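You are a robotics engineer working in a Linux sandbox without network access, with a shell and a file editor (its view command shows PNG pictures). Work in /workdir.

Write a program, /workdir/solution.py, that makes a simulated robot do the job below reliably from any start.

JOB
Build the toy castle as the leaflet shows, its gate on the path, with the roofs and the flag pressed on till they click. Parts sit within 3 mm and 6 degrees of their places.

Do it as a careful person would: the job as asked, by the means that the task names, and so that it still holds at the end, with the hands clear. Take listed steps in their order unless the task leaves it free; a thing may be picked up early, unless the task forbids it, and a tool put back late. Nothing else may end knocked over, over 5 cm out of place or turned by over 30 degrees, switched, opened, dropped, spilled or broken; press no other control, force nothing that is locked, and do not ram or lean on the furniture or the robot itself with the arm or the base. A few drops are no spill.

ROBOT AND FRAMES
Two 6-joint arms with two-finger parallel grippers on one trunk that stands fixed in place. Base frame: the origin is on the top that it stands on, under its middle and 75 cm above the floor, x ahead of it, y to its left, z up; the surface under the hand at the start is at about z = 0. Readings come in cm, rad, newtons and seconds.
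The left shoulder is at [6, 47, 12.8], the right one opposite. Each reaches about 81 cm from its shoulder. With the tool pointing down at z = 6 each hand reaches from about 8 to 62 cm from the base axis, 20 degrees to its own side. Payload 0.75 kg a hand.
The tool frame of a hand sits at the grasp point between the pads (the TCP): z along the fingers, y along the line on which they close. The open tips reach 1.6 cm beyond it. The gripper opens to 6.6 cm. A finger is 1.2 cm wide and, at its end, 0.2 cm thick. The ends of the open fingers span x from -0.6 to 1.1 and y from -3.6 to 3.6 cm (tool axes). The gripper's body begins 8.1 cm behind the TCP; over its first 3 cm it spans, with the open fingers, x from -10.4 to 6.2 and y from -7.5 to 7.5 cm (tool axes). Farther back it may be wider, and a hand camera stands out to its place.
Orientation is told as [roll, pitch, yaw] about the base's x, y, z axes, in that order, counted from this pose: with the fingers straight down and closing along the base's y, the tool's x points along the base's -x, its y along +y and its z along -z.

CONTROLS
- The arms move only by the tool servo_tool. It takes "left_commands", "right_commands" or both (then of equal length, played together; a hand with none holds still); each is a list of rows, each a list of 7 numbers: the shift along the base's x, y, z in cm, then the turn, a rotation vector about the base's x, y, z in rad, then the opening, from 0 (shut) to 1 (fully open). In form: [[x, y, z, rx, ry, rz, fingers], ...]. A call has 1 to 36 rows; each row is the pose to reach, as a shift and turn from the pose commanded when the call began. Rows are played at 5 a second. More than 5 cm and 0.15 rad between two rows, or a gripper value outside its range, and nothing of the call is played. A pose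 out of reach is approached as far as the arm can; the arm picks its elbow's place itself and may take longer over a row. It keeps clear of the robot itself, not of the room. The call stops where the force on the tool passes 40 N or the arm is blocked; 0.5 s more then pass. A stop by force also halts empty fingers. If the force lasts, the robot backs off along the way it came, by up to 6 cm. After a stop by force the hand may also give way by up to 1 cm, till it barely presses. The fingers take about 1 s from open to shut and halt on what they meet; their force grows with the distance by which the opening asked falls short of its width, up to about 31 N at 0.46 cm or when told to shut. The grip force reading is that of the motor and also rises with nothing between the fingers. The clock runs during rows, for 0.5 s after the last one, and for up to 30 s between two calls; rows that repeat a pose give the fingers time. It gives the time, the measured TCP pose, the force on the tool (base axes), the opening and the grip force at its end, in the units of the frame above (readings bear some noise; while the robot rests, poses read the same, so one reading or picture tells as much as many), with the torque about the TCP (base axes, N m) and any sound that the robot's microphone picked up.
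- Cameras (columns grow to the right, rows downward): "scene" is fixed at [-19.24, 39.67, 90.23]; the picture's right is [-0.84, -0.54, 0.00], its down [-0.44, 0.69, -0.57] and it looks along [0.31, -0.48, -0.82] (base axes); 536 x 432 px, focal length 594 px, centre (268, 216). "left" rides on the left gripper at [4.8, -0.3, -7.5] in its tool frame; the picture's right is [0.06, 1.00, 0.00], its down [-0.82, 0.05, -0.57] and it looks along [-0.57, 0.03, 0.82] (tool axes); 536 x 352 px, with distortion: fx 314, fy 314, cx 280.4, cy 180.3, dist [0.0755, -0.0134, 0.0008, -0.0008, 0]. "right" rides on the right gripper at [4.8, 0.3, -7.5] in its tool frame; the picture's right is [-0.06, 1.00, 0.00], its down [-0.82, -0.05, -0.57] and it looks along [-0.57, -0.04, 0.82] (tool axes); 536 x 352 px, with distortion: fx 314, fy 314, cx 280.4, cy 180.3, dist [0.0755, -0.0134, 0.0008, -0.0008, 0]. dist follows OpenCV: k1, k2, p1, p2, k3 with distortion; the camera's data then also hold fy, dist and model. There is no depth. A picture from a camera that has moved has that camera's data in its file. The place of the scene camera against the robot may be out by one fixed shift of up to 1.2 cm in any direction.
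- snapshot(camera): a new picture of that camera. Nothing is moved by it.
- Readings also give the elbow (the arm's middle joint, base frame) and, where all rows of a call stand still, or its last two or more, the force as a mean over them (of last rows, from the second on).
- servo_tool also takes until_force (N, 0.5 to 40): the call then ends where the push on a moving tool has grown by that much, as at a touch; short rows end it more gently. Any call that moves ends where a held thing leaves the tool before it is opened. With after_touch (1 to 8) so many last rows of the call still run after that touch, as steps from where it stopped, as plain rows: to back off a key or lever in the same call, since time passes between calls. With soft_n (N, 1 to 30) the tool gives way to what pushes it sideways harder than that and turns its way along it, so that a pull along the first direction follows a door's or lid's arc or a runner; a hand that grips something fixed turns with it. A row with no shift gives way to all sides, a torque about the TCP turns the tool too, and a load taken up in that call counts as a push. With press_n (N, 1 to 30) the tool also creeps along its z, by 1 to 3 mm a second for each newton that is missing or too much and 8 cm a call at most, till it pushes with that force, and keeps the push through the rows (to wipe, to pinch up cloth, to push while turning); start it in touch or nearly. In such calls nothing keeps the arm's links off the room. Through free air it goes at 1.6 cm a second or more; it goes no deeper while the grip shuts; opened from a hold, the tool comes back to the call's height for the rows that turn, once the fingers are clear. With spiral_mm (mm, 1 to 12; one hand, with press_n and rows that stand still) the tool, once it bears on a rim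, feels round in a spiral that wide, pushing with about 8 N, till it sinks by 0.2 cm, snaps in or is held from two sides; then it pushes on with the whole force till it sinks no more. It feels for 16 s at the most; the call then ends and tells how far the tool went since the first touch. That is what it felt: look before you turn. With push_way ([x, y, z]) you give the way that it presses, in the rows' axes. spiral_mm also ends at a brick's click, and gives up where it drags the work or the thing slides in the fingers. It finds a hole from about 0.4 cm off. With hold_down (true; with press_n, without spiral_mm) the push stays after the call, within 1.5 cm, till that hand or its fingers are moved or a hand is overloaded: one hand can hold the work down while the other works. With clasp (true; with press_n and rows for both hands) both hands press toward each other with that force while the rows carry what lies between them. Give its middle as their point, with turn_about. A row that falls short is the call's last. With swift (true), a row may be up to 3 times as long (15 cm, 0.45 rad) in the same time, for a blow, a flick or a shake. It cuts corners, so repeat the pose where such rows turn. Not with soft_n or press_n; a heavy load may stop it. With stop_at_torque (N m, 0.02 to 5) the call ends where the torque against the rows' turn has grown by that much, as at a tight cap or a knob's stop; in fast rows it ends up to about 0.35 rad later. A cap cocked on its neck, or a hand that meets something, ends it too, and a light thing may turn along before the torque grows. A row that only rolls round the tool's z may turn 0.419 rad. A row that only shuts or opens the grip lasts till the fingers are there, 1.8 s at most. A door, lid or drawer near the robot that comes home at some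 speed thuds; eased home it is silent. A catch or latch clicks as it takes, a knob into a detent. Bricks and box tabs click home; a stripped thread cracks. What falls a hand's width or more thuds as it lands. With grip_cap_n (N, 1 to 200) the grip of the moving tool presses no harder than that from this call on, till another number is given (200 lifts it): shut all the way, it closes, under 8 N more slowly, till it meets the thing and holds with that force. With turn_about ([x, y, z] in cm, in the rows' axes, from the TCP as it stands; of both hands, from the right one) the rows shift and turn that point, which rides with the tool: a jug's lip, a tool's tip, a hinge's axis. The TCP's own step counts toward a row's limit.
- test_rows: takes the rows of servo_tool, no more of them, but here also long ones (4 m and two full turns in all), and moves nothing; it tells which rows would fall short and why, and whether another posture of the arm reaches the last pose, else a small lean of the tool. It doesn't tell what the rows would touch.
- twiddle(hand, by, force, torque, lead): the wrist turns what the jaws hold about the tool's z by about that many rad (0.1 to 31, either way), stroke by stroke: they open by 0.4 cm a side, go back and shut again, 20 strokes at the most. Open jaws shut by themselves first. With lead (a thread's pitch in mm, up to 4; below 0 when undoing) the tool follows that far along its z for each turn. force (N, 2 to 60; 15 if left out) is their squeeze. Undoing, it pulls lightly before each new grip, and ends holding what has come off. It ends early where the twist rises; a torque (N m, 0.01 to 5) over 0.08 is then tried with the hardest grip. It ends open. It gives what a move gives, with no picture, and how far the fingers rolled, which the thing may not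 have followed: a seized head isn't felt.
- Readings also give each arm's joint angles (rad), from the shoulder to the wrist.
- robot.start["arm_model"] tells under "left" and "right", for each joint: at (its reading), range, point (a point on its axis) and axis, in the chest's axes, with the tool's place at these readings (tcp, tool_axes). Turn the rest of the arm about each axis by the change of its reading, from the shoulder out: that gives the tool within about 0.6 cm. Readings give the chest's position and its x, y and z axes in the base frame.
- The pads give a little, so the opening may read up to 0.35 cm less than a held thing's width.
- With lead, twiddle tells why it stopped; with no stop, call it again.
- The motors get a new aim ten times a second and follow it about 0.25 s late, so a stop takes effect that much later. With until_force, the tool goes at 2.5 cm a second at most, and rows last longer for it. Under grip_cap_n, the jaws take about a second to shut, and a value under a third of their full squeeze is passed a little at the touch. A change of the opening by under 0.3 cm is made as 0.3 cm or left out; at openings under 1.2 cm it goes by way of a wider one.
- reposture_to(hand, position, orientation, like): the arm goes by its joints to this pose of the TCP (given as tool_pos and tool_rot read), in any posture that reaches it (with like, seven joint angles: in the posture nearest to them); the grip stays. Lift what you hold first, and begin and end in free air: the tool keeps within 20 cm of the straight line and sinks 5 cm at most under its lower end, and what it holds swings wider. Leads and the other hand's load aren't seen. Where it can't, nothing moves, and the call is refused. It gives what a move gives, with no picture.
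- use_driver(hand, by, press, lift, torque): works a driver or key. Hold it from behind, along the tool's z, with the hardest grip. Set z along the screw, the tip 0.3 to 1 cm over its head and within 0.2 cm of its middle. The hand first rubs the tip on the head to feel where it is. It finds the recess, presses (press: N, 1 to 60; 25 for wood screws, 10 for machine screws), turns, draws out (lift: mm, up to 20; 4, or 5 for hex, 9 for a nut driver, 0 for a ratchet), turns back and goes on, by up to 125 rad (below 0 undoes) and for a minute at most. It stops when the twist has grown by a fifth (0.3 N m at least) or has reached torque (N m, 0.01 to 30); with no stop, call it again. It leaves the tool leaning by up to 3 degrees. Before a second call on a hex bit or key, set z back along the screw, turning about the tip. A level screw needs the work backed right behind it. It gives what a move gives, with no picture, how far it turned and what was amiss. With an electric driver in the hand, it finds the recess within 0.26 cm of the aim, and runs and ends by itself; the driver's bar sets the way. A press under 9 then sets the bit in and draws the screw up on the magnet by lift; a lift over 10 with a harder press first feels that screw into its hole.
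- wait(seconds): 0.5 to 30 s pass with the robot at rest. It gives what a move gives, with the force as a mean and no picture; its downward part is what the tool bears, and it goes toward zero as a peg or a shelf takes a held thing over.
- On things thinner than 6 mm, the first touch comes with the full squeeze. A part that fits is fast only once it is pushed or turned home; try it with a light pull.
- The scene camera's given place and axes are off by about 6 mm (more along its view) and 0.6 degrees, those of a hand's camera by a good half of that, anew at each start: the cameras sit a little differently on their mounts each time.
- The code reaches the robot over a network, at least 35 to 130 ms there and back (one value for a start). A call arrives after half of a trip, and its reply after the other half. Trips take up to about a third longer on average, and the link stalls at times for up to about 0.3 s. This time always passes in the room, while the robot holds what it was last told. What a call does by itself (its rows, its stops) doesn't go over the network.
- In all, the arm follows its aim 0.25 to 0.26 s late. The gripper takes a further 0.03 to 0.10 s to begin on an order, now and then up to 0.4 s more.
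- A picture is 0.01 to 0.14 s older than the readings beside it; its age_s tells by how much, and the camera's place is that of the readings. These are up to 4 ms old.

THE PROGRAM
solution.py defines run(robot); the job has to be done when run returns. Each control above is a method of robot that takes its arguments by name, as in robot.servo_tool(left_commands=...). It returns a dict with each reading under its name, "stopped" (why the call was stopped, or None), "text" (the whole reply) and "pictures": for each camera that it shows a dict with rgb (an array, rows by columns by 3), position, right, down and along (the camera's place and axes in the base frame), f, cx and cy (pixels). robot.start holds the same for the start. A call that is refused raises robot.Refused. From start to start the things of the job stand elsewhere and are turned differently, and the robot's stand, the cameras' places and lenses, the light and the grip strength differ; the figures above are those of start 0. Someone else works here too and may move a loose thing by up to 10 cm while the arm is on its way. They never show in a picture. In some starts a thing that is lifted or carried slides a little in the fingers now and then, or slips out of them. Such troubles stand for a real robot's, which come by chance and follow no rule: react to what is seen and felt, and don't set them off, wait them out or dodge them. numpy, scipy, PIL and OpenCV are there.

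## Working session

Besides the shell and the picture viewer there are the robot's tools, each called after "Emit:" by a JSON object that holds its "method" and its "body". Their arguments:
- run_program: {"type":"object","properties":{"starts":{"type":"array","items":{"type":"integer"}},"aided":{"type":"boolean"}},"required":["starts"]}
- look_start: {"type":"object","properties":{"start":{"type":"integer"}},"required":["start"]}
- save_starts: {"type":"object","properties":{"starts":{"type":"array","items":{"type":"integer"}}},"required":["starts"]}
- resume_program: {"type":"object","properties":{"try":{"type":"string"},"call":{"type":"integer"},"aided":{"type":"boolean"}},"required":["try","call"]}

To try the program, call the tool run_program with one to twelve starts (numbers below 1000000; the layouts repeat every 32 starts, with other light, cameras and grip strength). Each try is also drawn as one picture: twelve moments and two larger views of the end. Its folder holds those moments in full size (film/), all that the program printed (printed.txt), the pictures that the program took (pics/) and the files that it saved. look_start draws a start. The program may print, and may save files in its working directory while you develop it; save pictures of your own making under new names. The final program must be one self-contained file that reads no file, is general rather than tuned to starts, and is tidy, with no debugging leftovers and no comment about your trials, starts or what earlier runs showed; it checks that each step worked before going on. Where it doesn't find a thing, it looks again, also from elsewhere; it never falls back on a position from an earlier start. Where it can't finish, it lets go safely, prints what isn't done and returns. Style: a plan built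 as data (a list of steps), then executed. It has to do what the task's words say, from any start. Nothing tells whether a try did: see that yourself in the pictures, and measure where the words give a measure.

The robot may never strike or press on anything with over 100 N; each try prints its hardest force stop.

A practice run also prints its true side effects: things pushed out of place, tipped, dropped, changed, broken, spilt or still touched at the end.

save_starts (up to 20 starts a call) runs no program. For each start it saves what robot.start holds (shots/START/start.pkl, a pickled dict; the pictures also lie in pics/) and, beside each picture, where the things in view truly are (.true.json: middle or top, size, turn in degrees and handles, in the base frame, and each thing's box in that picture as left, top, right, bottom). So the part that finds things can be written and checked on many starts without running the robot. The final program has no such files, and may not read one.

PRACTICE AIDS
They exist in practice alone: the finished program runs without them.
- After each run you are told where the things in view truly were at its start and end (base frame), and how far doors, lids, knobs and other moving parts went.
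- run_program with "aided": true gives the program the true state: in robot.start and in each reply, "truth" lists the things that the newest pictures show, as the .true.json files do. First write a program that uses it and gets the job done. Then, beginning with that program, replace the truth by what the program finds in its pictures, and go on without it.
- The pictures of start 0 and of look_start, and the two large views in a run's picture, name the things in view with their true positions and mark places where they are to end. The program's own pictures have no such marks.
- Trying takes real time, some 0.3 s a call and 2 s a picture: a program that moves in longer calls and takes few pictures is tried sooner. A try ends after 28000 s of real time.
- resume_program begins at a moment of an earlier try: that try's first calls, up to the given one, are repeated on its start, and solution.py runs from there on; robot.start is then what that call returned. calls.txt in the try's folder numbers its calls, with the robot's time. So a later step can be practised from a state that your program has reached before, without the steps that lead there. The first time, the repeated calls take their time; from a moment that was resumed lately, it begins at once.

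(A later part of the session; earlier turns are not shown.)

```bash
cd /workdir && cat src/78_finder*
```

```text
# ---------------------------------------------------------------- recognising things

WIDE_FIT = (6, 4, 3, 2, 1.4, 1, 0.7)
SURE, FAIR = 0.78, 0.55


def resting(thing, shift=0.5, lift=0.15, tilt=0.02):
    """How well the pose of a thing is known that rests on something level."""
    middle = apply(thing.pose, thing.shape.solid.middle)
    return trust((shift, shift, lift), (tilt, tilt, 0.15), shifted(thing.pose, -middle))


def merit(views, thing, things):
    """How well a thing's edges and colour agree with the views, from 0 to 1."""
    (cover, _), = seek(views, thing.shape, [thing.pose], np.zeros((1, 3)), [t for t in things if t is not thing], 0.1)
    hits, count = sum(view.agreement(thing, things) for view in views)
    return np.sqrt(cover * hits / (count + 10))


def turn_right(views, thing, things):
    """Of the turns in which the thing looks alike, gives it the one that agrees best; tells by what lead."""
    local, scores = thing.local, []
    for alike in thing.kind.alike:
        thing.local = local @ alike
        scores.append(sum(view.agreement(thing, things) for view in views) @ (1.0, -0.7))
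    thing.local = local @ thing.kind.alike[np.argmax(scores)]
    return np.diff(sorted([-np.inf] + scores))[-1]


@dataclass(order=True)
class Find:
    """A thing as it was recognised, with its merit and its lead over the turns that look alike."""
    merit: float = 0.0
    lead: float = np.inf
    thing: Thing = field(default=None, compare=False)


def settle(views, thing, things, spreads, blurs=WIDE_FIT, turning=True):
    """Lays a resting thing on the edges of the views."""
    pairs, hands = [(view, thing) for view in views], {view.hand: view.hand.local for view in views}
    loose, lead = {hand: trust(0.1, 0.003) for hand in hands}, np.inf
    fit(pairs, {thing: resting(thing, *spreads), **loose}, things, blurs)
    if turning and len(thing.kind.alike) > 1:
        lead = turn_right(views, thing, things)
        fit(pairs, {thing: resting(thing, *spreads), **loose}, things, (2, 1))
    found = Find(merit(views, thing, things), lead, thing)
    for hand, local in hands.items():
        hand.local = local
    return found


def recognise(views, kind, poses, step, things, free=(0.15, 0.02), turning=True):
    """The thing of this kind that suits the views best, sought up to ten steps away from these poses."""
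    best = Find()
    for cover, T in seek(views, kind.shape, poses, lattice(10 * step, step), things, step / 2)[:3] if views else ():
        if cover > 0.3 and best.merit < 0.82:
            blurs = (10, 8) * (step > 0.5) + WIDE_FIT
            best = max(best, settle(views, Thing(kind, T), things, (step + 0.3, *free), blurs, turning))
    return best


# ---------------------------------------------------------------- looking over the table

FLOORS = ("table", "brown", "green")
LOOSE_PARTS = [[BOARD], [TALL_TOWER, SHORT_TOWER, SHORT_TOWER], [RED_ROOF], [DARK_ROOF, DARK_ROOF],
               [WALL, WALL, GATE], [PORTCULLIS], [FLAG]]


def slab(height):
    return [(Solid([box(-80, 120, -120, 120, -5, height)]), np.eye(4))]


class Finder:
    """Looks over the table and finds the things on it."""

    def __init__(self, room):
        self.room, self.views = room, []

    # -- looking

    def look(self, arm, q):
        """Takes a picture at these joint angles, or from as near to them as the arm gets."""
        try:
            self.room.travel(arm, q)
        except Trouble as trouble:
            print("Looking from elsewhere:", trouble)
        self.views.append(self.room.look(arm))
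        return self.views[-1]

    def screens(self):
        return [(thing.shape.bulk, thing.pose) for thing in self.room.things if thing.shape.hides]

    def best_views(self, point, count=4):
        """The views that show this point of the table best."""
        scores = [view.coverage(point[None] * (1, 1, 0), self.screens(), 28)[0] for view in self.views]
        return [self.views[k] for k in np.argsort(scores)[::-1][:count] if scores[k] > max(0.004, 0.03 * max(scores))]

    def sweep(self, enough=0.4):
        """Looks where the table has been seen least; tells whether there was such a place."""
        points = self.room.floor(4.0)
        points, screens = points[self.room.usable_floor(points)], self.screens()
        points = points[np.all([solid.distance(apply(inv(T), points)) > 2 for solid, T in screens], axis=0)] if screens else points
        wishes = np.prod([np.ones(len(points))] + [1 - 0.8 * view.coverage(points, screens, 55) for view in self.views], axis=0)
        gaze = self.room.widest_gaze(points, wishes ** 2, 36, 50) if (wishes > enough).sum() > 8 else None
        if gaze:
            self.room.park(self.room.other(gaze[0]))
            self.look(*gaze)
        return bool(gaze)

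    def look_closer(self, point):
        gaze = self.room.widest_gaze(point[None], np.ones(1), 20, 30) or self.room.widest_gaze(point[None], np.ones(1), 30, 45)
        if gaze:
            self.look(*gaze)

    # -- finding

    def lead(self, shape, duds=()):
        """The spot of the table at which the views agree best on a patch of a shape's colour that is not explained."""
        points = self.room.floor(0.5) + Z
        known = [(t.shape.solid, t.pose) for t in self.room.things if t.shape.colour == shape.colour]
        known += [(t.shape.bulk, t.pose) for t in self.room.things if t.kind is LEAFLET]
        known += [(PATH, t.pose) for t in self.room.things if t.kind is BASE and shape.colour == "tan"]
        votes, voters = np.zeros((2, *points.shape[:2]))
        for view in self.views:
            unknown = view.valid & ~cv2.dilate(view.covered(known + view.screens), np.ones((11, 11), np.uint8))
            patches = cv2.medianBlur(view.tinted(shape.colour), 5) & unknown
            away = cv2.distanceTransform(1 - patches, cv2.DIST_L2, 3)
            seen = apply(inv(view.camera.pose), points)
            at = view.lens.indices(view.lens.project(seen))[::-1]
            weight = unknown[at] * (seen[..., 2] > 5) / (1 + (seen ** 2).sum(-1) / 1000)
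            yes = away[at] * seen[..., 2] < 0.6 * view.lens.f
            no = ~yes & (view.tinted(*FLOORS)[at] > 0)
            votes, voters = votes + weight * (yes - 1.5 * no), voters + weight * (yes | no)
        votes = np.maximum(votes, 0) / (voters + 0.5) * self.room.usable_floor(points)
        votes = cv2.GaussianBlur(votes, (0, 0), shape.solid.radius * 0.7)
        for dud in duds:
            votes[np.linalg.norm(points - dud, axis=-1) < shape.solid.radius + 1] = 0
        return points.reshape(-1, 3)[votes.argmax()] * (1, 1, 0) if votes.max() > 0.04 else None

    def identify(self, kinds, point):
        """The thing of one of these kinds that lies about this point of the table."""
        views, things, best = self.best_views(point), self.room.things, Find()
        step = 0.3 if kinds[0].shape.solid.radius < 8 else 0.6
        floors = [0.0] + [height for t in things for kind, height in ((BOARD, 0.9), (BASE, 1.33))
                          if t.kind is kind and step < 0.5 and t.shape.bulk.distance(apply(inv(t.pose), [point]))[0] < 3]
        for way, kind, height in itertools.product(range(3), dict.fromkeys(kinds), floors):
            if way < len(kind.rests) and best.merit < (0.82 if way else 1):
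                poses = [shifted(T, point + height * Z) for T in kind.rests[way]]
                free = (0.6, 0.2) if len(floors) > 1 or kind is FLAG else (0.15, 0.02)
                best = max(best, recognise(views, kind, poses, step, things, free))
        return best

    def examine(self, point, guess):
        """Makes a guess about this point of the table, and again after closer looks while it is not sure."""
        found = guess()
        for looks in range(3):
            if found.merit > SURE - 0.07 * looks and found.lead > 20 and len(self.best_views(point)) > 1:
                break
            self.look_closer(point)
            found = guess()
            if found.merit < 0.35:
                break
        NOTE(self, point, found)  #DEV
        if found.merit > FAIR:
            self.room.things.append(found.thing)
            return found.thing
        return None

    def find_in_slots(self, kinds):
        """Finds the parts that stand in the board, and strikes them off the list."""
        for board, kind in itertools.product(self.room.all_of(BOARD), SLOTS):
            for T in board.pose @ np.array(SLOTS[kind]):
                taken = any(gap(thing.pose, T)[0] < 2 for thing in self.room.all_of(kind))
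                if kind in kinds and not taken:
                    point = T[:3, 3] * (1, 1, 0)
                    if self.examine(point, lambda: recognise(self.best_views(point), kind, [T], 0.12, self.room.things,
                                                             (0.1, 0.03), False)):
                        kinds.remove(kind)
                        self.room.things[-1].put(self.room.things[-1].pose, board)

    def find(self, kinds):
        """Finds a thing for each of these kinds, which have one colour."""
        kinds, duds = list(kinds), []
        self.find_in_slots(kinds)
        for _ in range(14):
            point = self.lead(kinds[0].shape, duds) if kinds else None
            if point is not None:
                def guess():
                    anew = self.lead(kinds[0].shape, duds)
                    near = anew is not None and np.linalg.norm(anew - point) < 7
                    return self.identify(kinds, anew if near else point)
                thing = self.examine(point, guess)
                if thing:
                    kinds.remove(thing.kind)
                else:
                    duds.append(point)
            elif not (kinds and self.sweep(0.1)):
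                break

    def find_missing(self):
        for kinds in LOOSE_PARTS:
            missing = list(kinds)
            for thing in self.room.things:
                if thing.kind in missing:
                    missing.remove(thing.kind)
            if missing:
                self.find(missing)

    def review(self, point):
        """Looks anew about this point, where something has changed, and finds again whatever has moved."""
        room, self.views = self.room, []
        room.unseen = slab(11)
        try:
            for spread, near, far in ((12, 36, 48), (8, 28, 40)):
                points = point * (1, 1, 0) + lattice(spread, spread / 3)
                gaze = room.widest_gaze(points, np.ones(len(points)), near, far)
                if gaze:
                    self.look(*gaze)
            for thing in sorted(room.things, key=lambda thing: len(thing.lineage())):
                if thing.parent not in [room.base] + [arm.hand for arm in room.arms] and thing.kind is not LEAFLET:
                    self.confirm(thing)
            self.find_missing()
        finally:
            room.unseen = []

    def confirm(self, thing):
        """Follows a thing that has moved a little, and forgets one that is not where it was."""
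        room, point = self.room, apply(thing.pose, thing.shape.solid.middle) * (1, 1, 0)
        others = [t for t in room.things if t is not thing]
        views = [view for view in self.views if view.agreement(thing, room.things)[1] > 25]
        if not views or merit(views, thing, others) > SURE:
            return
        found = recognise(views, thing.kind, [thing.pose], 0.12, others, turning=False)
        if found.merit < FAIR + 0.05 and thing.kind in (BASE, BOARD):
            self.look_closer(point)
            room.things = [t for t in room.things if thing not in t.lineage()]
            spot = self.lead(thing.shape)
            found = Find() if spot is None else self.identify([thing.kind], spot)
            room.things = others + [thing]
        NOTE(self, point, found)  #DEV
        if found.merit > FAIR + 0.05:
            thing.put(found.thing.pose, thing.parent)
        elif thing.kind is not BASE:
            room.things = [t for t in room.things if thing not in t.lineage()]

    # -- the first survey

    def glance(self, arm):
        """A look over the middle of the table, which also tells the table's colour."""
        points = self.room.floor(2.0)
        points = points[self.room.usable_floor(points) & (points[..., 0] < 38)]
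        wishes = 1 / (1 + (np.linalg.norm(points - (25, 0, 0), axis=1) / 12) ** 4)
        gaze = self.room.widest_gaze(points, wishes, 42, 55, [arm])
        if gaze is None:
            raise Trouble("no place to look over the table from")
        self.room.park(self.room.other(arm))
        view = self.look(*gaze)
        arm.white = np.median(view.lens.pick(view.smooth, view.pixels(points[view.unhidden(points, [])])), axis=0) + 1
        return view

    def find_base(self):
        room = self.room
        for arm in room.arms * 3:
            view = self.glance(arm)
            self.views = [view]
            point = self.lead(BASE.shape)
            if point is not None and not room.things:
                poses = [shifted(T, point) for T in BASE.rests[0]]
                found = recognise([view], BASE, poses, 0.6, [], (2.0, 0.1))
                NOTE(self, point, found)  #DEV
                room.things = [found.thing] if found.merit > FAIR + 0.1 else []
            if room.things and all(one.white is not None for one in room.arms):
                room.base, self.views = room.things[0], []
                return
        raise Trouble("the base is nowhere to be seen")

    def calibrate_on_base(self, sightings, near, far, count):
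        """Takes each arm through postures in which it sees the base, and calibrates it by them."""
        room, base = self.room, self.room.base
        for arm in room.arms:
            room.park(room.other(arm))
            wanted = count + sum(s.arm is arm for s in sightings)
            for q in itertools.chain(*(room.telling_postures(arm, base.pose[:3, 3], near, far, count) for _ in range(2))):
                if sum(s.arm is arm for s in sightings) < wanted:
                    view = self.look(arm, q)
                    poses = [base.pose @ placed(yaw=yaw) for yaw in np.arange(-2, 3) * 0.07]
                    seen = Thing(BASE, seek([view], BASE.shape, poses, lattice(10, 0.6), [], 0.3)[0][1])
                    weight = fit([(view, seen)], {seen: trust(2, 0.1)}, (), (10, 8) + WIDE_FIT)
                    print("   sighting", arm.side, round(merit([view], seen, ()), 2), six(inv(base.pose) @ seen.pose))  #DEV
                    if merit([view], seen, ()) > FAIR + 0.1:
                        sightings.append(Sighting(arm, view.q, inv(view.camera.pose) @ seen.pose, weight))
                        misfits = calibrate(room.arms, base, sightings)
            if sum(s.arm is arm for s in sightings) < wanted - 1:
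                raise Trouble(f"the {arm.side} camera does not find the base")
        print("   misfits", misfits.round(1))  #DEV
        for view in self.views:
            view.renew()

    def find_leaflet(self):
        for _ in range(5):
            poses = [[placed(55, y, 0, yaw - PI / 2) for yaw in np.arange(-5, 6) * 0.08] for y in (-24, -8, 8, 24)]
            found = max(recognise(self.views, LEAFLET, some, 1.3, []) for some in poses)
            if found.merit > FAIR:
                found = recognise(self.views, LEAFLET, [found.thing.pose], 0.6, [])
                NOTE(self, found.thing.pose[:3, 3], found)  #DEV
                self.room.things.append(found.thing)
                return True
            self.sweep(0.0)
        return False

    def find_edges(self):
        """Finds how far the table has been seen to reach."""
        xs, ys = np.arange(20.0, 85), np.arange(-85.0, 85)
        points = np.stack(np.broadcast_arrays(xs[:, None], ys, 0.0), axis=-1).reshape(-1, 3)
        votes = sum(view.unhidden(points, self.screens()) * (
            view.lens.pick(view.tinted("table") & ~view.tinted("grey", "black"), view.pixels(points)) - 0.5)
            for view in self.views).reshape(len(xs), len(ys))
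        rows, columns = np.sign(votes[:, np.abs(ys) < 54]).sum(1) > 8, np.sign(votes[xs < 58]).sum(0) > 4
        self.room.bound(xs[(xs > 59) & ~rows].min(initial=80) - 1.5, ys[(ys < -57) & ~columns].max(initial=-80) + 1.5,
                        ys[(ys > 54) & ~columns].min(initial=80) - 1)

    def survey(self):
        """Calibrates the arms and finds all things, keeping the hands above whatever has not been seen yet."""
        room, sightings = self.room, []
        for arm in room.arms:
            arm.jaws(WIDEST)
            arm.follow([arm.q - (0, 0.3, 0, 0, 0, 0)])
        room.unseen = slab(27)
        self.find_base()
        self.calibrate_on_base(sightings, 40, 50, 3)
        if not self.find_leaflet():
            raise Trouble("the leaflet is nowhere to be seen")
        room.unseen = slab(11)
        self.calibrate_on_base(sightings, 24, 32, 5)
        turn_right(self.views, room.base, room.things)
        for _ in range(6):
            self.find_edges()
            if not self.sweep():
                break
        self.find_missing()
        room.unseen = []
```

```bash
cd /workdir && cat src/80_builder*
```

```text
# ---------------------------------------------------------------- building

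PLACES = {"base": np.eye(4), **{step.name: step.place for step in PLAN}}
LOOKOUTS = ((4, 10), (3, 12), (2, 8), (4, 14), (0, 10), (0, 14), (0, 7), (0, BACK))


def in_grip(part):
    """How well a part's pose in the fingers is known."""
    return trust((0.3, 0.06, 0.3), (0.025, 0.1, 0.025), part.local)


def follow_slip(views, part, things):
    """Finds a held part anew if it has slid or turned between the fingers."""
    hand, others = part.parent.pose, [thing for thing in things if thing is not part]
    poses = [turned_about(part.pose, apply(hand, PAD + Z), angle * hand[:3, 1]) for angle in np.arange(-7, 8) * 0.08]
    found = seek(views, part.shape, poses, lattice(1.6, 0.12) @ hand[:3, [0, 2, 1]].T, others, 0.06)
    tries = []
    for bonus, local in [(8, part.local)] + [(0, inv(hand) @ T) for _, T in found[:2]]:
        part.local = local
        fit([(view, part) for view in views], {part: in_grip(part)}, things, WIDE_FIT[1:])
        tries.append((bonus + sum(view.agreement(part, things) for view in views) @ (1.0, -0.6), part.local))
    part.local = max(tries, key=lambda entry: entry[0])[1]


class Builder:
    """Takes the parts and sets them in."""

    def __init__(self, room):
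        self.room, self.built = room, {"base": room.base}
        self.failed_grips, self.scene = [], room.base.pose[:3, 3]

    def seat(self, step):
        """Where a part has to go, as the parts that take it in stand now."""
        nominal = self.room.base.pose @ step.place
        spots = np.array([spot + height * Z for _, spot, height in step.guides])
        found = np.array([apply(inv(nominal) @ self.built[name].pose @ inv(PLACES[name]) @ step.place, spot)
                          for (name, _, _), spot in zip(step.guides, spots)])
        a, b = (points[:, :2] - points[:, :2].mean(axis=0) for points in (spots, found))
        turn = placed(yaw=np.arctan2((a[:, 0] * b[:, 1] - a[:, 1] * b[:, 0]).sum(), (a * b).sum() + 1e-6))
        return nominal @ shifted(turn, (found - apply(turn, spots)).mean(axis=0) * (1, 1, 0))

    # -- taking

    def spot(self, arm, part, views, reach):
        """Finds a part, and the things next to it, as they stand to this arm's hand."""
        room, giver, before = self.room, self.room.other(arm), part.pose
        views.insert(0, room.look(arm))
        others = [thing for thing in room.things if thing is not part]
        across = views[0].camera.pose[:3, :3].T if giver.held is part else np.eye(3)
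        (_, T), = seek(views[:1], part.shape, [before], lattice(reach, 0.12) @ across, others, 0.06)
        if giver.held is part:
            giver.hand.local = T @ inv(before) @ giver.hand.local
            loose = {giver.hand: trust(0.4, 0.02)}
            fit([(views[0], part)], loose, room.things, WIDE_FIT[1:4])
            follow_slip([views[0], views[-1]], part, room.things)
            fit([(views[0], part), (views[-1], part)], {**loose, part: in_grip(part)}, room.things)
        else:
            near = [t for t in others if t.parent is None and t.kind not in (BASE, LEAFLET)
                    and t.shape.bulk.distance(apply(inv(t.pose), before[None, :3, 3]))[0] < 9]
            if reach > 1 and near:
                fit([(views[0], t) for t in near], {t: resting(t, 0.2, 0.1, 0.005) for t in near}, room.things, WIDE_FIT[1:])
            part.put(T, part.parent)
            tilt = 0.05 if part.kind is FLAG else 0.02
            fit([(views[0], part)], {part: resting(part, 0.3, 0.2, tilt)}, room.things, WIDE_FIT[1:])
        found = merit(views[:1], part, others)
        SHOW("spot", views[:1], [part], room, round(found, 2), six(inv(before) @ part.pose))  #DEV
        if found < FAIR:
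            part.put(before, part.parent)
            raise Trouble(f"the {part.kind.name} is not where it was")

    def face(self, arm, part, tool):
        """Goes to where the hand has a part in view, some way back from its grip."""
        room = self.room
        if arm.opening < 1:
            arm.jaws(WIDEST)
        poses = np.array([part.pose @ tool @ pose((aside, 0, -back)) for aside, back in LOOKOUTS])
        obstacles = room.obstacles(arm, alone=not room.other(arm).held)
        for margin in (MARGIN, 0.3):
            q, good = room.usable(arm, poses, obstacles, margin)
            if good.any():
                return room.travel(arm, q[good][0])
        raise Trouble(f"no way to look at the {part.kind.name}")

    def grip(self, arm, part, k, tool):
        """Closes in on a part, looking twice on the way, and shuts the fingers on it."""
        grips, giver = part.kind.grips, self.room.other(arm)
        askew = gap(tool, grips.tools[k])[1] > 0.01
        self.face(arm, part, tool)
        views = [self.room.look(giver)] if giver.held is part else []
        self.spot(arm, part, views, 1.5)
        if part.parent is None and part.kind in (TALL_TOWER, SHORT_TOWER):
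            before = part.local
            turn_right(views, part, self.room.things)
            if gap(before, part.local)[1] > 0.1:
                raise Trouble(f"the {part.kind.name} is turned otherwise than it seemed")
        arm.slide(shifted(backed(part.pose @ tool, BACK), 0.3 * Z), 3.0)
        arm.slide(shifted(backed(part.pose @ tool, 3.0), 0.3 * Z))
        self.spot(arm, part, views, 0.8)
        there = part.pose @ tool
        arm.jaws(min(grips.spans[k] + 2 * askew, WIDEST))
        arm.slide(shifted(backed(there, 1.5), 0.4 * Z))
        arm.steer(shifted(backed(there, 1.5), 0.4 * Z), grips.spots[k], 0.0)
        arm.slide(shifted(there, 0.35 * Z))
        arm.lower(there, grips.spots[k], 0.2, within=0.1, firm=5)
        off = inv(there) @ arm.hand.pose
        if np.linalg.norm(off[:3, 3]) > 0.6:
            raise Trouble(f"the fingers do not get round the {part.kind.name}")
        arm.jaws(0.0)
        print("   gripped", arm.width, grips.widths[k], six(off), extra(arm.reply))  #DEV
        if not max(grips.widths[k] - 0.4, 0.06) < arm.width < grips.widths[k] + 0.3:
            raise Trouble(f"the grip on the {part.kind.name} failed")
        arm.held, part.parent, part.local = part, arm.hand, inv(grips.tools[k] @ pose(off[:3, 3] * (1, 0, 1)))
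        self.held_width = arm.width

    def check_hold(self, arm):
        if arm.width < max(0.5 * self.held_width, self.held_width - 1.0):
            self.scene, name = arm.hand.pose[:3, 3], arm.held.kind.name
            self.room.things.remove(arm.held)
            arm.held = None
            raise Trouble(f"the {name} slipped out of the fingers")

    def take(self, steps):
        """Picks up the part for that one of these steps which is easiest."""
        room, best = self.room, (np.inf,)
        for step, part in ((step, part) for step in steps for part in room.all_of(step.kind)):
            if best[0] > 5 and part not in self.built.values():
                shunned = [(arm, k) for one, arm, k in self.failed_grips if one is part]
                best = min(best, (*Choice(room, part, step, self.seat(step)).pick(shunned), step, part), key=lambda entry: entry[0])
        if best[0] == np.inf:
            raise Trouble(f"there is no part for the {steps[0].name}, or no grip leads to its place")
        cost, arm, k, tool, step, part = best
        print("=====", step.name, "pick", arm.side, round(cost, 1), six(tool))  #DEV
        self.scene = part.pose[:3, 3]
        self.failed_grips.append((part, arm, k))
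        room.park(room.other(arm))
        self.grip(arm, part, k, tool)
        self.failed_grips.pop()
        self.lift(arm)
        return arm, step

    def lift(self, arm):
        """Lifts the held part straight up, by 3 cm or until it is free of what is round it."""
        heights = np.arange(3, 13.0)
        poses = np.array([shifted(arm.held.pose, height * Z) for height in heights])
        free = clearance([(arm.held.shape.cloud, poses)], self.room.obstacles(arm, alone=True), 0.6) >= 0.6
        arm.slide(shifted(arm.hand.pose, heights[free.argmax()] * Z))
        self.check_hold(arm)

    def pass_on(self, giver, k, T):
        """Hands the part over to the other hand."""
        room, taker, part = self.room, self.room.other(giver), giver.held
        room.travel(giver, giver.joints(T @ inv(part.local)))
        self.check_hold(giver)
        self.grip(taker, part, k, part.kind.grips.tools[k])
        self.let_go(giver)
        return taker

    def let_go(self, arm):
        arm.held = None
        arm.send([arm.idle_aim()])
        arm.jaws(arm.width + 1.3)
        arm.slide(backed(arm.hand.pose, BACK))

    # -- setting in

    def lookout(self, arm, step):
        """Takes the other hand to where it sees best how the held part stands to its guides."""
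        room, part, other = self.room, arm.held, self.room.other(arm)
        guides = [self.built[name] for name, _, _ in step.guides]
        spots = [apply(self.seat(step), spot + height * Z) for _, spot, height in step.guides]
        known = {**{guide: trust(0.05, 0.01) for guide in guides}, part: 16 * in_grip(part), room.base: trust(0.08, 0.002)}
        rows = np.vstack([(motion(part, point, list(known)) - motion(guide, point, list(known))) * [[1], [1], [0.3]]
                          for guide, point in zip(guides, spots)])
        if other.opening < 1:
            other.jaws(WIDEST)
        for near, far, lean in ((16, 27, 1.2), (20, 38, 1.4), (25, 50, 1.5)):
            poses = room.gazes(other, np.mean(spots, axis=0), near, far, lean, 900)
            for q in room.best_gazes(other, poses, list(known), known, rows)[:3]:
                path = room.route(other, q)
                if path is not None and other.follow(path):
                    return
        raise Trouble("no place to watch from")

    def watch(self, arm, step):
        """Finds, with both cameras, how the held part stands to the parts that take it in."""
        room, part, base = self.room, arm.held, self.room.base
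        guides = [guide for guide in {self.built[name] for name, _, _ in step.guides} if guide is not base]
        views, before = [room.look(room.other(arm)), room.look(arm)], inv(self.seat(step)) @ part.pose
        loose = {base: trust(0.3, 0.008), views[0].hand: trust(0.3, 0.01)}
        loose.update({guide: trust((0.06, 0.06, 0.03), (0.004, 0.004, 0.03)) for guide in guides})
        fit(list(itertools.product(views, guides + [base])), loose, room.things, WIDE_FIT)
        follow_slip(views, part, room.things)
        fit(list(itertools.product(views, guides + [base, part])), {**loose, part: in_grip(part)}, room.things)
        merits = [merit(views, thing, room.things) for thing in [part] + (guides or [base])]
        SHOW("watch", views, [part, base] + guides, room, np.round(merits, 2), six(inv(self.seat(step)) @ part.pose @ inv(before)))  #DEV
        if min(merits) < FAIR:
            raise Trouble(f"the {step.name} and its place are not seen as expected")

    def set_in(self, arm, step, twin, short):
        """Lowers the held part into its place; short tells how far it is to slide down by itself."""
        room, part = self.room, arm.held
        rims = sorted({height for _, _, height in step.guides}, reverse=True)

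        def tool_at(height):
            return shifted(self.seat(step) @ twin, height * Z) @ inv(part.local)

        def spot_at(rim):
            spots = [spot for _, spot, height in step.guides if height == rim]
            return apply(part.local @ inv(twin), np.mean(spots, axis=0))

        def enter(rim):
            arm.lower(tool_at(rim + 0.6), spot_at(rim), 0.5)
            return arm.lower(tool_at(max(rim - 0.45, 0.45)), spot_at(rim), 0.12, within=0.05)

        def sink():
            arm.lower(tool_at(short + 0.3), spot_at(rims[-1]), 0.6)
            if not short:
                arm.lower(tool_at(-1.5), spot_at(rims[-1]), 0.2, firm=5)
            for force in (15, 22, 30) if step.clicks else ():
                if not arm.clicked:
                    arm.press(force)
            print("   sunk", arm.above(tool_at(short), spot_at(rims[-1])), arm.clicked)  #DEV
            return arm.clicked if step.clicks else arm.above(tool_at(short), spot_at(rims[-1]))[0] < 0.45

        self.scene = self.seat(step)[:3, 3]
        room.travel(arm, arm.joints(tool_at(rims[0] + 2.6)))
        for attempt in range(5):
            self.check_hold(arm)
            if attempt % 2 == 0:
                self.lookout(arm, step)
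            self.watch(arm, step)
            arm.slide(tool_at(rims[0] + 1.2))
            arm.clicked = False
            if all(enter(rim) for rim in rims) and sink():
                break
            print("   blocked at", arm.above(tool_at(0), spot_at(rims[-1])))  #DEV
            self.check_hold(arm)
            arm.send([arm.idle_aim()])
            arm.slide(shifted(arm.hand.pose, (rims[0] + 1.8 - arm.above(tool_at(0), spot_at(rims[0]))[0]) * Z))
        else:
            raise Trouble(f"the {step.name} does not go in")
        self.check_hold(arm)
        part.put(self.seat(step), room.base)
        self.built[step.name] = part
        self.let_go(arm)
        self.inspect([step], [room.look(room.other(arm)), room.look(arm)])

    def inspect(self, steps, views):
        """Checks that the parts of these steps sit in their places."""
        room, base = self.room, self.room.base
        standing = list(self.built.values())
        hands = {view.hand: trust(0.3, 0.01) for view in views}
        parts = [self.built[step.name] for step in steps]
        fit(list(itertools.product(views, standing)), hands, room.things, WIDE_FIT[1:])
        fit(list(itertools.product(views, standing)), {**hands, **{part: trust(0.3, 0.05) for part in parts}}, room.things, WIDE_FIT[1:])
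        for step, part in zip(steps, parts):
            found, (shift, turn) = merit(views, part, room.things), gap(step.place, part.local)
            SHOW("seated", views, [part, base], room, round(found, 2), six(inv(step.place) @ part.local), six(part.local))  #DEV

    def bring(self, arm, step):
        """Brings the held part to its place, by way of the other hand if that is easier."""
        part = arm.held
        for _ in range(4):
            grip, seat = inv(part.local), self.seat(step)
            (cost,), (way,) = puts(self.room, arm, part, step, seat, grip[None], np.array([arm.width]))
            if cost > HANDOVER_COST + 2:
                choice = Choice(self.room, part, step, seat)
                further, k, T = choice.pass_on(arm, grip, arm.width, False)
                if min(cost, further) == np.inf:
                    further, k, T = choice.pass_on(arm, grip, arm.width, True)
                if further < cost:
                    print("  handover", round(further, 1), six(part.kind.grips.tools[k]), six(T))  #DEV
                    arm = self.pass_on(arm, k, T)
                    continue
            if way is None:
                break
            print("  put", round(cost, 1), way[1])  #DEV
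            return self.set_in(arm, step, *way)
        raise Trouble(f"no way to bring the {step.name} to its place")

    def withdraw(self):
        """Takes the hands up from the table, and opens those that hold nothing."""
        for arm in sorted(self.room.arms, key=lambda arm: arm.held is not None):
            if not arm.held:
                arm.jaws(min(arm.width + 1.3, WIDEST))
                path = arm.line(backed(arm.hand.pose, BACK))
                if arm.hand.pose[2, 3] < 25 and arm.chain.room(path).min() > 0:
                    arm.follow(path, 1.5)
                arm.jaws(WIDEST)

    def go_on(self):
        """Does one more step of the leaflet."""
        steps = [step for step in PLAN if step.name not in self.built]
        steps = [step for step in steps if step.number == steps[0].number]
        for arm in self.room.arms:
            if arm.held:
                return self.bring(arm, next(step for step in steps if step.kind is arm.held.kind))
        return self.bring(*self.take(steps))
```

Emit:
{"method": "run_program", "body": {"starts": [0,4]}}

```text
start 0: the program ran to its end; ended at 931 s after 692 calls; force stops 0; side effects: keep tower is still touched; keep roof is still touched; picture: runs/020_start0/film.png
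truly, at the start (base frame, cm): castle base middle [26.9, -5.2, 0.7], turned 169.0 degrees; short tower middle [33.3, 12.7, 3.9], turned -153.0 degrees; short tower middle [38.5, 38.5, 3.9], turned 137.0 degrees; tall tower middle [9.3, 2.7, 5.2], turned -165.0 degrees; castle wall middle [28.7, -27.1, 3.6], turned -86.0 degrees; castle wall middle [33.7, -26.8, 3.6], turned -86.0 degrees; gate wall middle [9.9, -22.4, 2.9], turned 79.0 degrees; portcullis middle [38.3, -36.8, 4.6], turned -86.0 degrees; tower roof middle [46.0, 26.9, 2.5], turned 130.0 degrees; tower roof middle [19.9, 16.3, 2.5], turned 117.0 degrees; tower roof middle [27.4, 27.6, 2.5], turned -93.0 degrees; toy flag middle [26.6, -39.3, 0.9], turned -105.0 degrees; leaflet middle [54.9, -13.1, 13.3], turned -86.0 degrees; slotted board middle [34.0, -30.7, 1.2], turned -86.0 degrees
truly, at the end (base frame, cm): castle base middle [28.9, -3.3, 0.7], turned 178.0 degrees; short tower middle [35.8, 2.6, 6.1], turned 143.0 degrees; short tower middle [22.6, 2.5, 4.4], turned -30.0 degrees; tall tower middle [28.7, -9.0, 5.7], turned 88.0 degrees; castle wall middle [31.4, -3.1, 4.0], turned -111.0 degrees; castle wall middle [25.7, -3.3, 4.0], turned 118.0 degrees; gate wall middle [30.2, 3.8, 2.1], turned -117.0 degrees; portcullis middle [29.5, 4.1, 2.0], turned -116.0 degrees; tower roof middle [35.6, 2.5, 11.9], turned 143.0 degrees; tower roof middle [27.4, 27.6, 2.5], turned -93.0 degrees; toy flag middle [26.0, -39.5, 0.9], turned -105.0 degrees; slotted board middle [33.5, -30.8, 1.2], turned -86.0 degrees; leaflet middle [54.9, -13.1, 13.3], turned -86.0 degrees

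start 4: the program ran to its end; ended at 815 s after 574 calls; force stops 0; side effects: keep roof is still touched; picture: runs/020_start4/film.png
truly, at the start (base frame, cm): castle base middle [24.1, -4.9, 0.7], turned -93.0 degrees; short tower middle [36.6, 19.7, 3.9], turned -10.0 degrees; short tower middle [33.0, 9.4, 3.9], turned -179.0 degrees; tall tower middle [23.7, 16.3, 5.2], turned 114.0 degrees; castle wall middle [23.9, -31.2, 3.6], turned -95.0 degrees; castle wall middle [28.9, -31.7, 3.6], turned -95.0 degrees; gate wall middle [24.4, -19.7, 2.9], turned -27.0 degrees; portcullis middle [31.7, -42.4, 4.6], turned -95.0 degrees; tower roof middle [14.7, 14.5, 2.5], turned -110.0 degrees; tower roof middle [9.0, 22.8, 2.5], turned 89.0 degrees; tower roof middle [21.6, 32.4, 2.5], turned -132.0 degrees; toy flag middle [36.4, -18.4, 0.4], turned 72.0 degrees; leaflet middle [52.5, -14.1, 13.3], turned -89.0 degrees; slotted board middle [28.5, -35.6, 1.2], turned -95.0 degrees
truly, at the end (base frame, cm): castle base middle [24.2, -4.8, 0.7], turned -93.0 degrees; short tower middle [18.3, -11.0, 4.4], turned 57.0 degrees; short tower middle [19.0, 2.0, 4.4], turned -63.0 degrees; tall tower middle [29.9, -5.0, 5.7], turned 177.0 degrees; castle wall middle [24.5, -1.5, 4.0], turned 147.0 degrees; castle wall middle [24.1, -7.9, 4.0], turned 27.0 degrees; gate wall middle [18.7, -4.4, 4.2], turned -93.0 degrees; portcullis middle [18.7, -4.4, 5.0], turned 88.0 degrees; tower roof middle [19.3, 2.0, 13.0], turned -123.0 degrees; tower roof middle [9.0, 22.8, 2.5], turned 89.0 degrees; tower roof middle [21.6, 32.4, 2.5], turned -132.0 degrees; toy flag middle [36.4, -18.4, 0.4], turned 72.0 degrees; leaflet middle [52.5, -14.1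, 13.3], turned -89.0 degrees; slotted board middle [29.3, -35.7, 1.2], turned -95.0 degrees
```

```bash
cd /workdir && grep -v '^      ' runs/020_start4/log.txt | cut -c1-260 | tail -150
```

```text
  note [ 9. 23.] 0.73 lead inf dark roof [ 9.13 22.49  0.01 -0.47  0.19 29.6 ] views 2
  note [ 36. -19.] 0.81 lead inf flag [ 33.35 -18.95   0.6   77.34  59.56  51.03] views 2
Looking from elsewhere: no free way for the right arm
  note [22. 31.] 0.00 lead inf None None views 3
  note [22. 36.] 0.00 lead inf None None views 3
Looking from elsewhere: no free way for the right arm
  note [18. 33.] 0.55 lead inf red roof [  22.42   30.09    2.69 -109.09  -61.7    34.07] views 4
SAVED 1 t 197.4 cpu 24
  put 0.5 0.0
TROUBLE the tall tower slipped out of the fingers
  note [37. 19.] 0.81 lead inf short tower [ 36.66  19.37   0.02  -0.11  -0.33 -10.5 ] views 2
  note [ 24. -31.] 0.77 lead inf wall [ 23.6  -31.42   0.9   -0.09  -0.18 -96.02] views 2
  note [ 28. -32.] 0.73 lead inf wall [ 28.71 -32.02   0.9    0.65  -0.82 -94.84] views 2
  note [26.  4.] 0.88 lead 0 tall tower [22.84  7.29  2.16 52.89 73.35 -9.54] views 5
SAVED 2 t 228.7 cpu 33
===== left tower pick left 1.4 [   0.22    0.39    6.91   83.33 -144.33   10.97]
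   [2] t233 spot 0.84 [-0.04  0.16 -0.13  0.81  0.3   0.48]
   [3] t236 spot 0.82 [-0.04 -0.04  0.08 -0.2   0.2   0.28]
   gripped 4.31 4.4 [-0.02  0.11 -0.04  0.45  0.55 -0.06] 
  put 0.7 0.0
   [4] t252 watch [0.68 0.77] [-0.12  0.09  0.06  0.65  0.08 -0.66]
   sunk (np.float64(-0.022966218038702912), np.float64(0.04109806566523802)) False
   [6] t252 seated 0.61 [-0.02  0.02  0.04  0.19  0.22 -0.04] [-6.53 -3.75  0.54  0.13  0.27 29.96]
SAVED 3 t 271.6 cpu 35
===== right tower pick left 1.9 [   0.62   -0.      6.77   -0.   -150.     -0.  ]
   [8] t279 spot 0.86 [ 0.08  0.03 -0.13  0.09 -0.36 -0.09]
   [9] t282 spot 0.86 [ 0.01  0.01  0.09 -0.02 -0.11  0.43]
   gripped 4.29 4.4 [-0.03  0.05  0.03 -0.03  0.21 -0.05] 
  put 1.4 0.0
   [10] t298 watch [0.87 0.82] [ 0.02  0.1   0.03  0.11 -0.24 -0.69]
   sunk (np.float64(0.021515122337976145), np.float64(0.09187995910552282)) False
   [12] t298 seated 0.84 [-0.01 -0.04  0.03  0.07 -0.04  0.22] [  6.53  -3.73   0.53   0.08   0.08 150.22]
SAVED 4 t 314.7 cpu 36
===== tall tower pick right 6.3 [ -0.6    0.47   9.15 144.03 -69.04  71.88]
   [14] t324 spot 0.76 [ 0.    0.27  0.01  0.06 -0.12  0.99]
TROUBLE the tall tower is turned otherwise than it seemed
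  note [15. 15.] 0.81 lead inf dark roof [14.81 14.24  0.07  0.11  0.02  9.42] views 2
  note [ 9. 23.] 0.78 lead inf dark roof [ 9.07 22.58  0.01 -0.04 -0.01 28.29] views 2
  note [ 24. -20.] 0.78 lead inf gate [ 24.26 -20.38  -0.02  -0.56  -0.35 154.05] views 2
  note [ 36. -19.] 0.70 lead inf flag [ 33.47 -19.47   0.58  76.79  60.34  51.82] views 2
  note [21. 31.] 0.40 lead inf red roof [  22.43   31.17    2.71 -108.09  -64.38   35.4 ] views 2
  note [27.  4.] 0.81 lead inf tall tower [ 22.79   7.19   2.19 -44.38  97.36 -98.91] views 2
  note [ 29. -32.] 0.68 lead inf wall [ 28.76 -30.97   0.92  -0.06  -0.03 -94.98] views 2
  note [22. 32.] 0.84 lead inf red roof [21.77 32.06 -0.01 -0.01  0.04 47.89] views 3
SAVED 5 t 340.0 cpu 38
===== tall tower pick left 6.2 [ -0.27  -0.66   9.25 -59.27  92.37  47.87]
   [15] t347 spot 0.78 [-0.15 -0.01  0.05 -0.75  0.66  0.3 ]
   [16] t350 spot 0.82 [-0.04 -0.04 -0.05 -0.42  0.1  -0.68]
   gripped 4.42 4.4 [-0.11 -0.01 -0.2   0.27 -0.62  0.49] 
  put 3.4 0.0
   [17] t372 watch [0.63 0.82] [ 0.38 -0.54 -0.1  -0.86 -2.48 -4.59]
   blocked at (np.float64(1.4898851374155022), np.float64(0.158119012768054))
   [19] t372 watch [0.65 0.83] [ 0.01  0.03 -0.01  0.17 -0.25  0.2 ]
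   sunk (np.float64(0.05013247858209269), np.float64(0.18594896703745467)) False
   [21] t372 seated 0.62 [ 0.   -0.09  0.01 -0.37 -0.07  0.74] [ -0.09   7.5    0.51  -0.35   0.24 -89.26]
SAVED 6 t 404.5 cpu 40
===== left wall pick right 0.7 [ -0.25   0.     4.5  180.     0.     0.  ]
   [23] t413 spot 0.78 [ 0.04 -0.23  0.03  0.05  0.09  0.21]
   [24] t416 spot 0.77 [-0.22  0.1  -0.01  0.41 -0.03 -0.16]
   gripped 0.48 0.6 [ 0.11 -0.4   0.39  0.16  0.72  0.55] 
  put 0.7 0.0
   [25] t434 watch [0.72 0.83 0.84] [ 0.13 -0.12  0.12 -0.06  1.02  0.05]
   sunk (np.float64(0.1369271302252093), np.float64(0.1180246336877315)) False
   [27] t434 seated 0.8 [-0.1   0.01  0.02  0.13  0.24  0.06] [  -3.2     1.96    1.35    0.33    0.01 -119.94]
SAVED 7 t 471.9 cpu 42
===== right wall pick right 0.2 [  0.25   0.     4.5    0.   180.     0.  ]
   [29] t480 spot 0.47 [ 1.13  0.47 -0.    0.24 -0.25  0.12]
TROUBLE the wall is not where it was
  note [24. -5.] 0.79 lead inf base [ 22.07  -5.17  -0.04  -0.37  -1.1  -92.93] views 2
  note [ 28. -36.] 0.81 lead inf board [ 28.52 -36.07   0.14  -0.17  -0.3  -96.55] views 2
  note [ 24. -20.] 0.79 lead inf gate [ 24.05 -20.01   0.06  -0.18   0.51 152.87] views 2
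  note [ 36. -19.] 0.80 lead inf flag [ 33.14 -19.13   0.58  77.17  59.83  51.26] views 2
  note [ 29. -31.] 0.53 lead inf wall [ 29.06 -31.53   0.91  -0.96   0.39 -96.46] views 2
  note [ 31. -43.] 0.73 lead inf portcullis [ 31.68 -42.7    1.08  -0.09  -0.2  -96.05] views 2
  note [ 24. -32.] 0.00 lead inf None None views 3
  note [ 29. -32.] 0.48 lead inf wall [ 28.85 -31.96   1.07   1.34  -1.87 -95.83] views 6
  note [ 34. -33.] 0.00 lead inf None None views 7
  note [ 29. -34.] 0.83 lead 70 wall [ 28.71 -32.08   0.99   5.45   4.9   83.2 ] views 10
SAVED 8 t 514.0 cpu 52
===== right wall pick right 0.4 [ -0.25   0.     4.5  180.     0.     0.  ]
   [30] t517 spot 0.84 [-0.04 -0.   -0.08 -0.21  0.33  0.05]
   [31] t520 spot 0.75 [-0.04  0.02 -0.07  0.13  0.57  0.08]
   gripped 0.48 0.6 [0.03 0.18 0.41 0.34 0.56 0.22] 
  put 0.3 0.0
   [32] t537 watch [0.76 0.79 0.52] [-0.45 -0.26  0.26 -2.    0.9  -0.38]
TROUBLE the right wall and its place are not seen as expected
Looking from elsewhere: the left arm was stopped on its way: None
Looking from elsewhere: no free way for the left arm
  note [15. 14.] 0.71 lead inf dark roof [14.68 14.37  0.04 -0.02 -0.17  9.75] views 2
  note [22. 32.] 0.61 lead inf red roof [21.91 31.54  0.03  0.04 -0.44 49.74] views 2
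SAVED 9 t 546.4 cpu 55
  put 0.2 0.0
   [34] t559 watch [0.79 0.72 0.73] [ 0.1  -0.25 -0.01 -1.2  -0.12 -0.23]
   sunk (np.float64(-0.009801678180511253), np.float64(0.06636378680044198)) False
   [36] t559 seated 0.84 [ 0.07 -0.07 -0.02  0.31 -0.42  0.34] [  3.28   1.97   1.31   0.63   0.07 120.34]
SAVED 10 t 603.1 cpu 56
===== gate pick right 1.4 [ -0.45   0.     5.51 178.46   0.    23.49]
   [38] t613 spot 0.82 [-0.06  0.07 -0.07  1.05  0.09  0.18]
   [39] t616 spot 0.88 [-0.05 -0.06 -0.05 -0.83  0.47  0.13]
   gripped 1.53 1.6 [-0.1   0.19  0.36  0.44  0.97  0.45] 
  put 1.3 0.0
   [40] t632 watch [0.79 0.64 0.64] [ 0.36 -0.14  0.24 -0.41 -0.72  0.27]
   sunk (np.float64(0.045348407347434616), np.float64(0.16822117864729264)) False
   [42] t632 seated 0.55 [ 0.06 -0.    0.03 -0.05  0.55 -0.12] [ 0.06 -3.76  1.36 -0.05  0.55 -0.12]
SAVED 11 t 657.5 cpu 58
===== portcullis pick right 3.1 [ -0.5    0.     7.5  178.46   0.    23.49]
   [44] t670 spot 0.67 [ 0.26 -0.21  0.01 -0.59 -0.13 -3.24]
   [45] t673 spot 0.74 [ 0.05 -0.   -0.04 -0.8  -0.17  2.36]
   gripped 0.21 0.3 [-0.04 -0.15  0.01  1.05  0.21  0.69] 
  put 4.1 1.2
   [46] t694 watch [0.86 0.65] [ 0.32 -0.08  0.04  0.01 -0.42  0.22]
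   sunk (np.float64(0.24928078442676238), np.float64(0.01198472347901541)) False
   [48] t694 seated 0.0 [ 0.04 -0.04 -0.11 -0.19  0.    0.71] [ 0.04 -3.79  1.22 -0.19  0.    0.71]
SAVED 12 t 712.3 cpu 60
===== left roof pick left 1.7 [   0.58   -0.      1.69   -0.   -165.     -0.  ]
   [50] t721 spot 0.74 [ 0.08 -0.07  0.01  0.12 -0.35  0.26]
   [51] t724 spot 0.7 [ 0.02  0.01  0.01 -0.06  0.24 -0.03]
   gripped 5.12 5.2 [ 0.1  -0.39  0.1  -0.02 -0.4   0.01] 
  put 0.7 0.0
   [52] t741 watch [0.72 0.4 ] [-0.04 -0.05 -0.22 -0.81  0.86  0.82]
TROUBLE the left roof and its place are not seen as expected
Looking from elsewhere: the right arm was stopped on its way: None
Looking from elsewhere: no free way for the right arm
  note [24. -5.] 0.84 lead inf base [ 22.46  -4.97  -0.05  -0.13  -0.41 -93.15] views 2
  note [22. 32.] 0.78 lead inf red roof [21.94 32.2  -0.01  0.12 -0.14 49.37] views 2
SAVED 13 t 750.0 cpu 62
  put 0.7 0.0
   [54] t761 watch [0.82 0.48] [ 0.1   0.08 -0.13  0.36 -0.37  0.52]
TROUBLE the left roof and its place are not seen as expected
  note [24. -5.] 0.68 lead inf base [ 22.38  -4.86   0.07  -0.14  -0.85 -93.45] views 2
  note [ 9. 23.] 0.49 lead inf dark roof [ 9.67 22.05  0.06 -0.02  0.01 27.94] views 2
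  note [ 36. -19.] 0.74 lead inf flag [ 33.57 -19.02   0.57  76.09  61.8   53.1 ] views 2
  note [11. 22.] 0.76 lead inf dark roof [ 9.34 22.91 -0.05 -0.12  0.01 28.63] views 3
SAVED 14 t 772.1 cpu 64
  put 0.7 0.0
   [56] t782 watch [0.74 0.44] [-0.04  0.07  0.06 -0.16 -0.23 -0.84]
TROUBLE the left roof and its place are not seen as expected
Looking from elsewhere: no free way for the right arm
Looking from elsewhere: the right arm was stopped on its way: None
  note [24. -5.] 0.69 lead inf base [ 22.38  -4.93   0.01  -0.25  -0.92 -93.37] views 2
  note [ 28. -36.] 0.85 lead 118 board [ 28.64 -35.97  -0.02  -0.26   0.04 -95.63] views 3
  note [ 36. -19.] 0.80 lead inf flag [ 33.56 -19.21   0.57  76.73  60.35  51.83] views 3
  note [22. 32.] 0.74 lead inf red roof [22.23 32.71 -0.02  0.12  0.02 48.17] views 3
  note [ 9. 23.] 0.75 lead inf dark roof [ 9.33 22.95 -0.07 -0.17 -0.02 32.07] views 3
SAVED 15 t 797.9 cpu 66
  put 0.7 0.0
   [58] t805 watch [0.82 0.53] [ 0.01  0.08 -0.03 -0.06 -0.52 -0.26]
TROUBLE the left roof and its place are not seen as expected
Looking from elsewhere: no free way for the right arm
  note [ 9. 23.] 0.75 lead inf dark roof [ 9.01 22.83 -0.09 -0.46  0.04 30.8 ] views 2
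```

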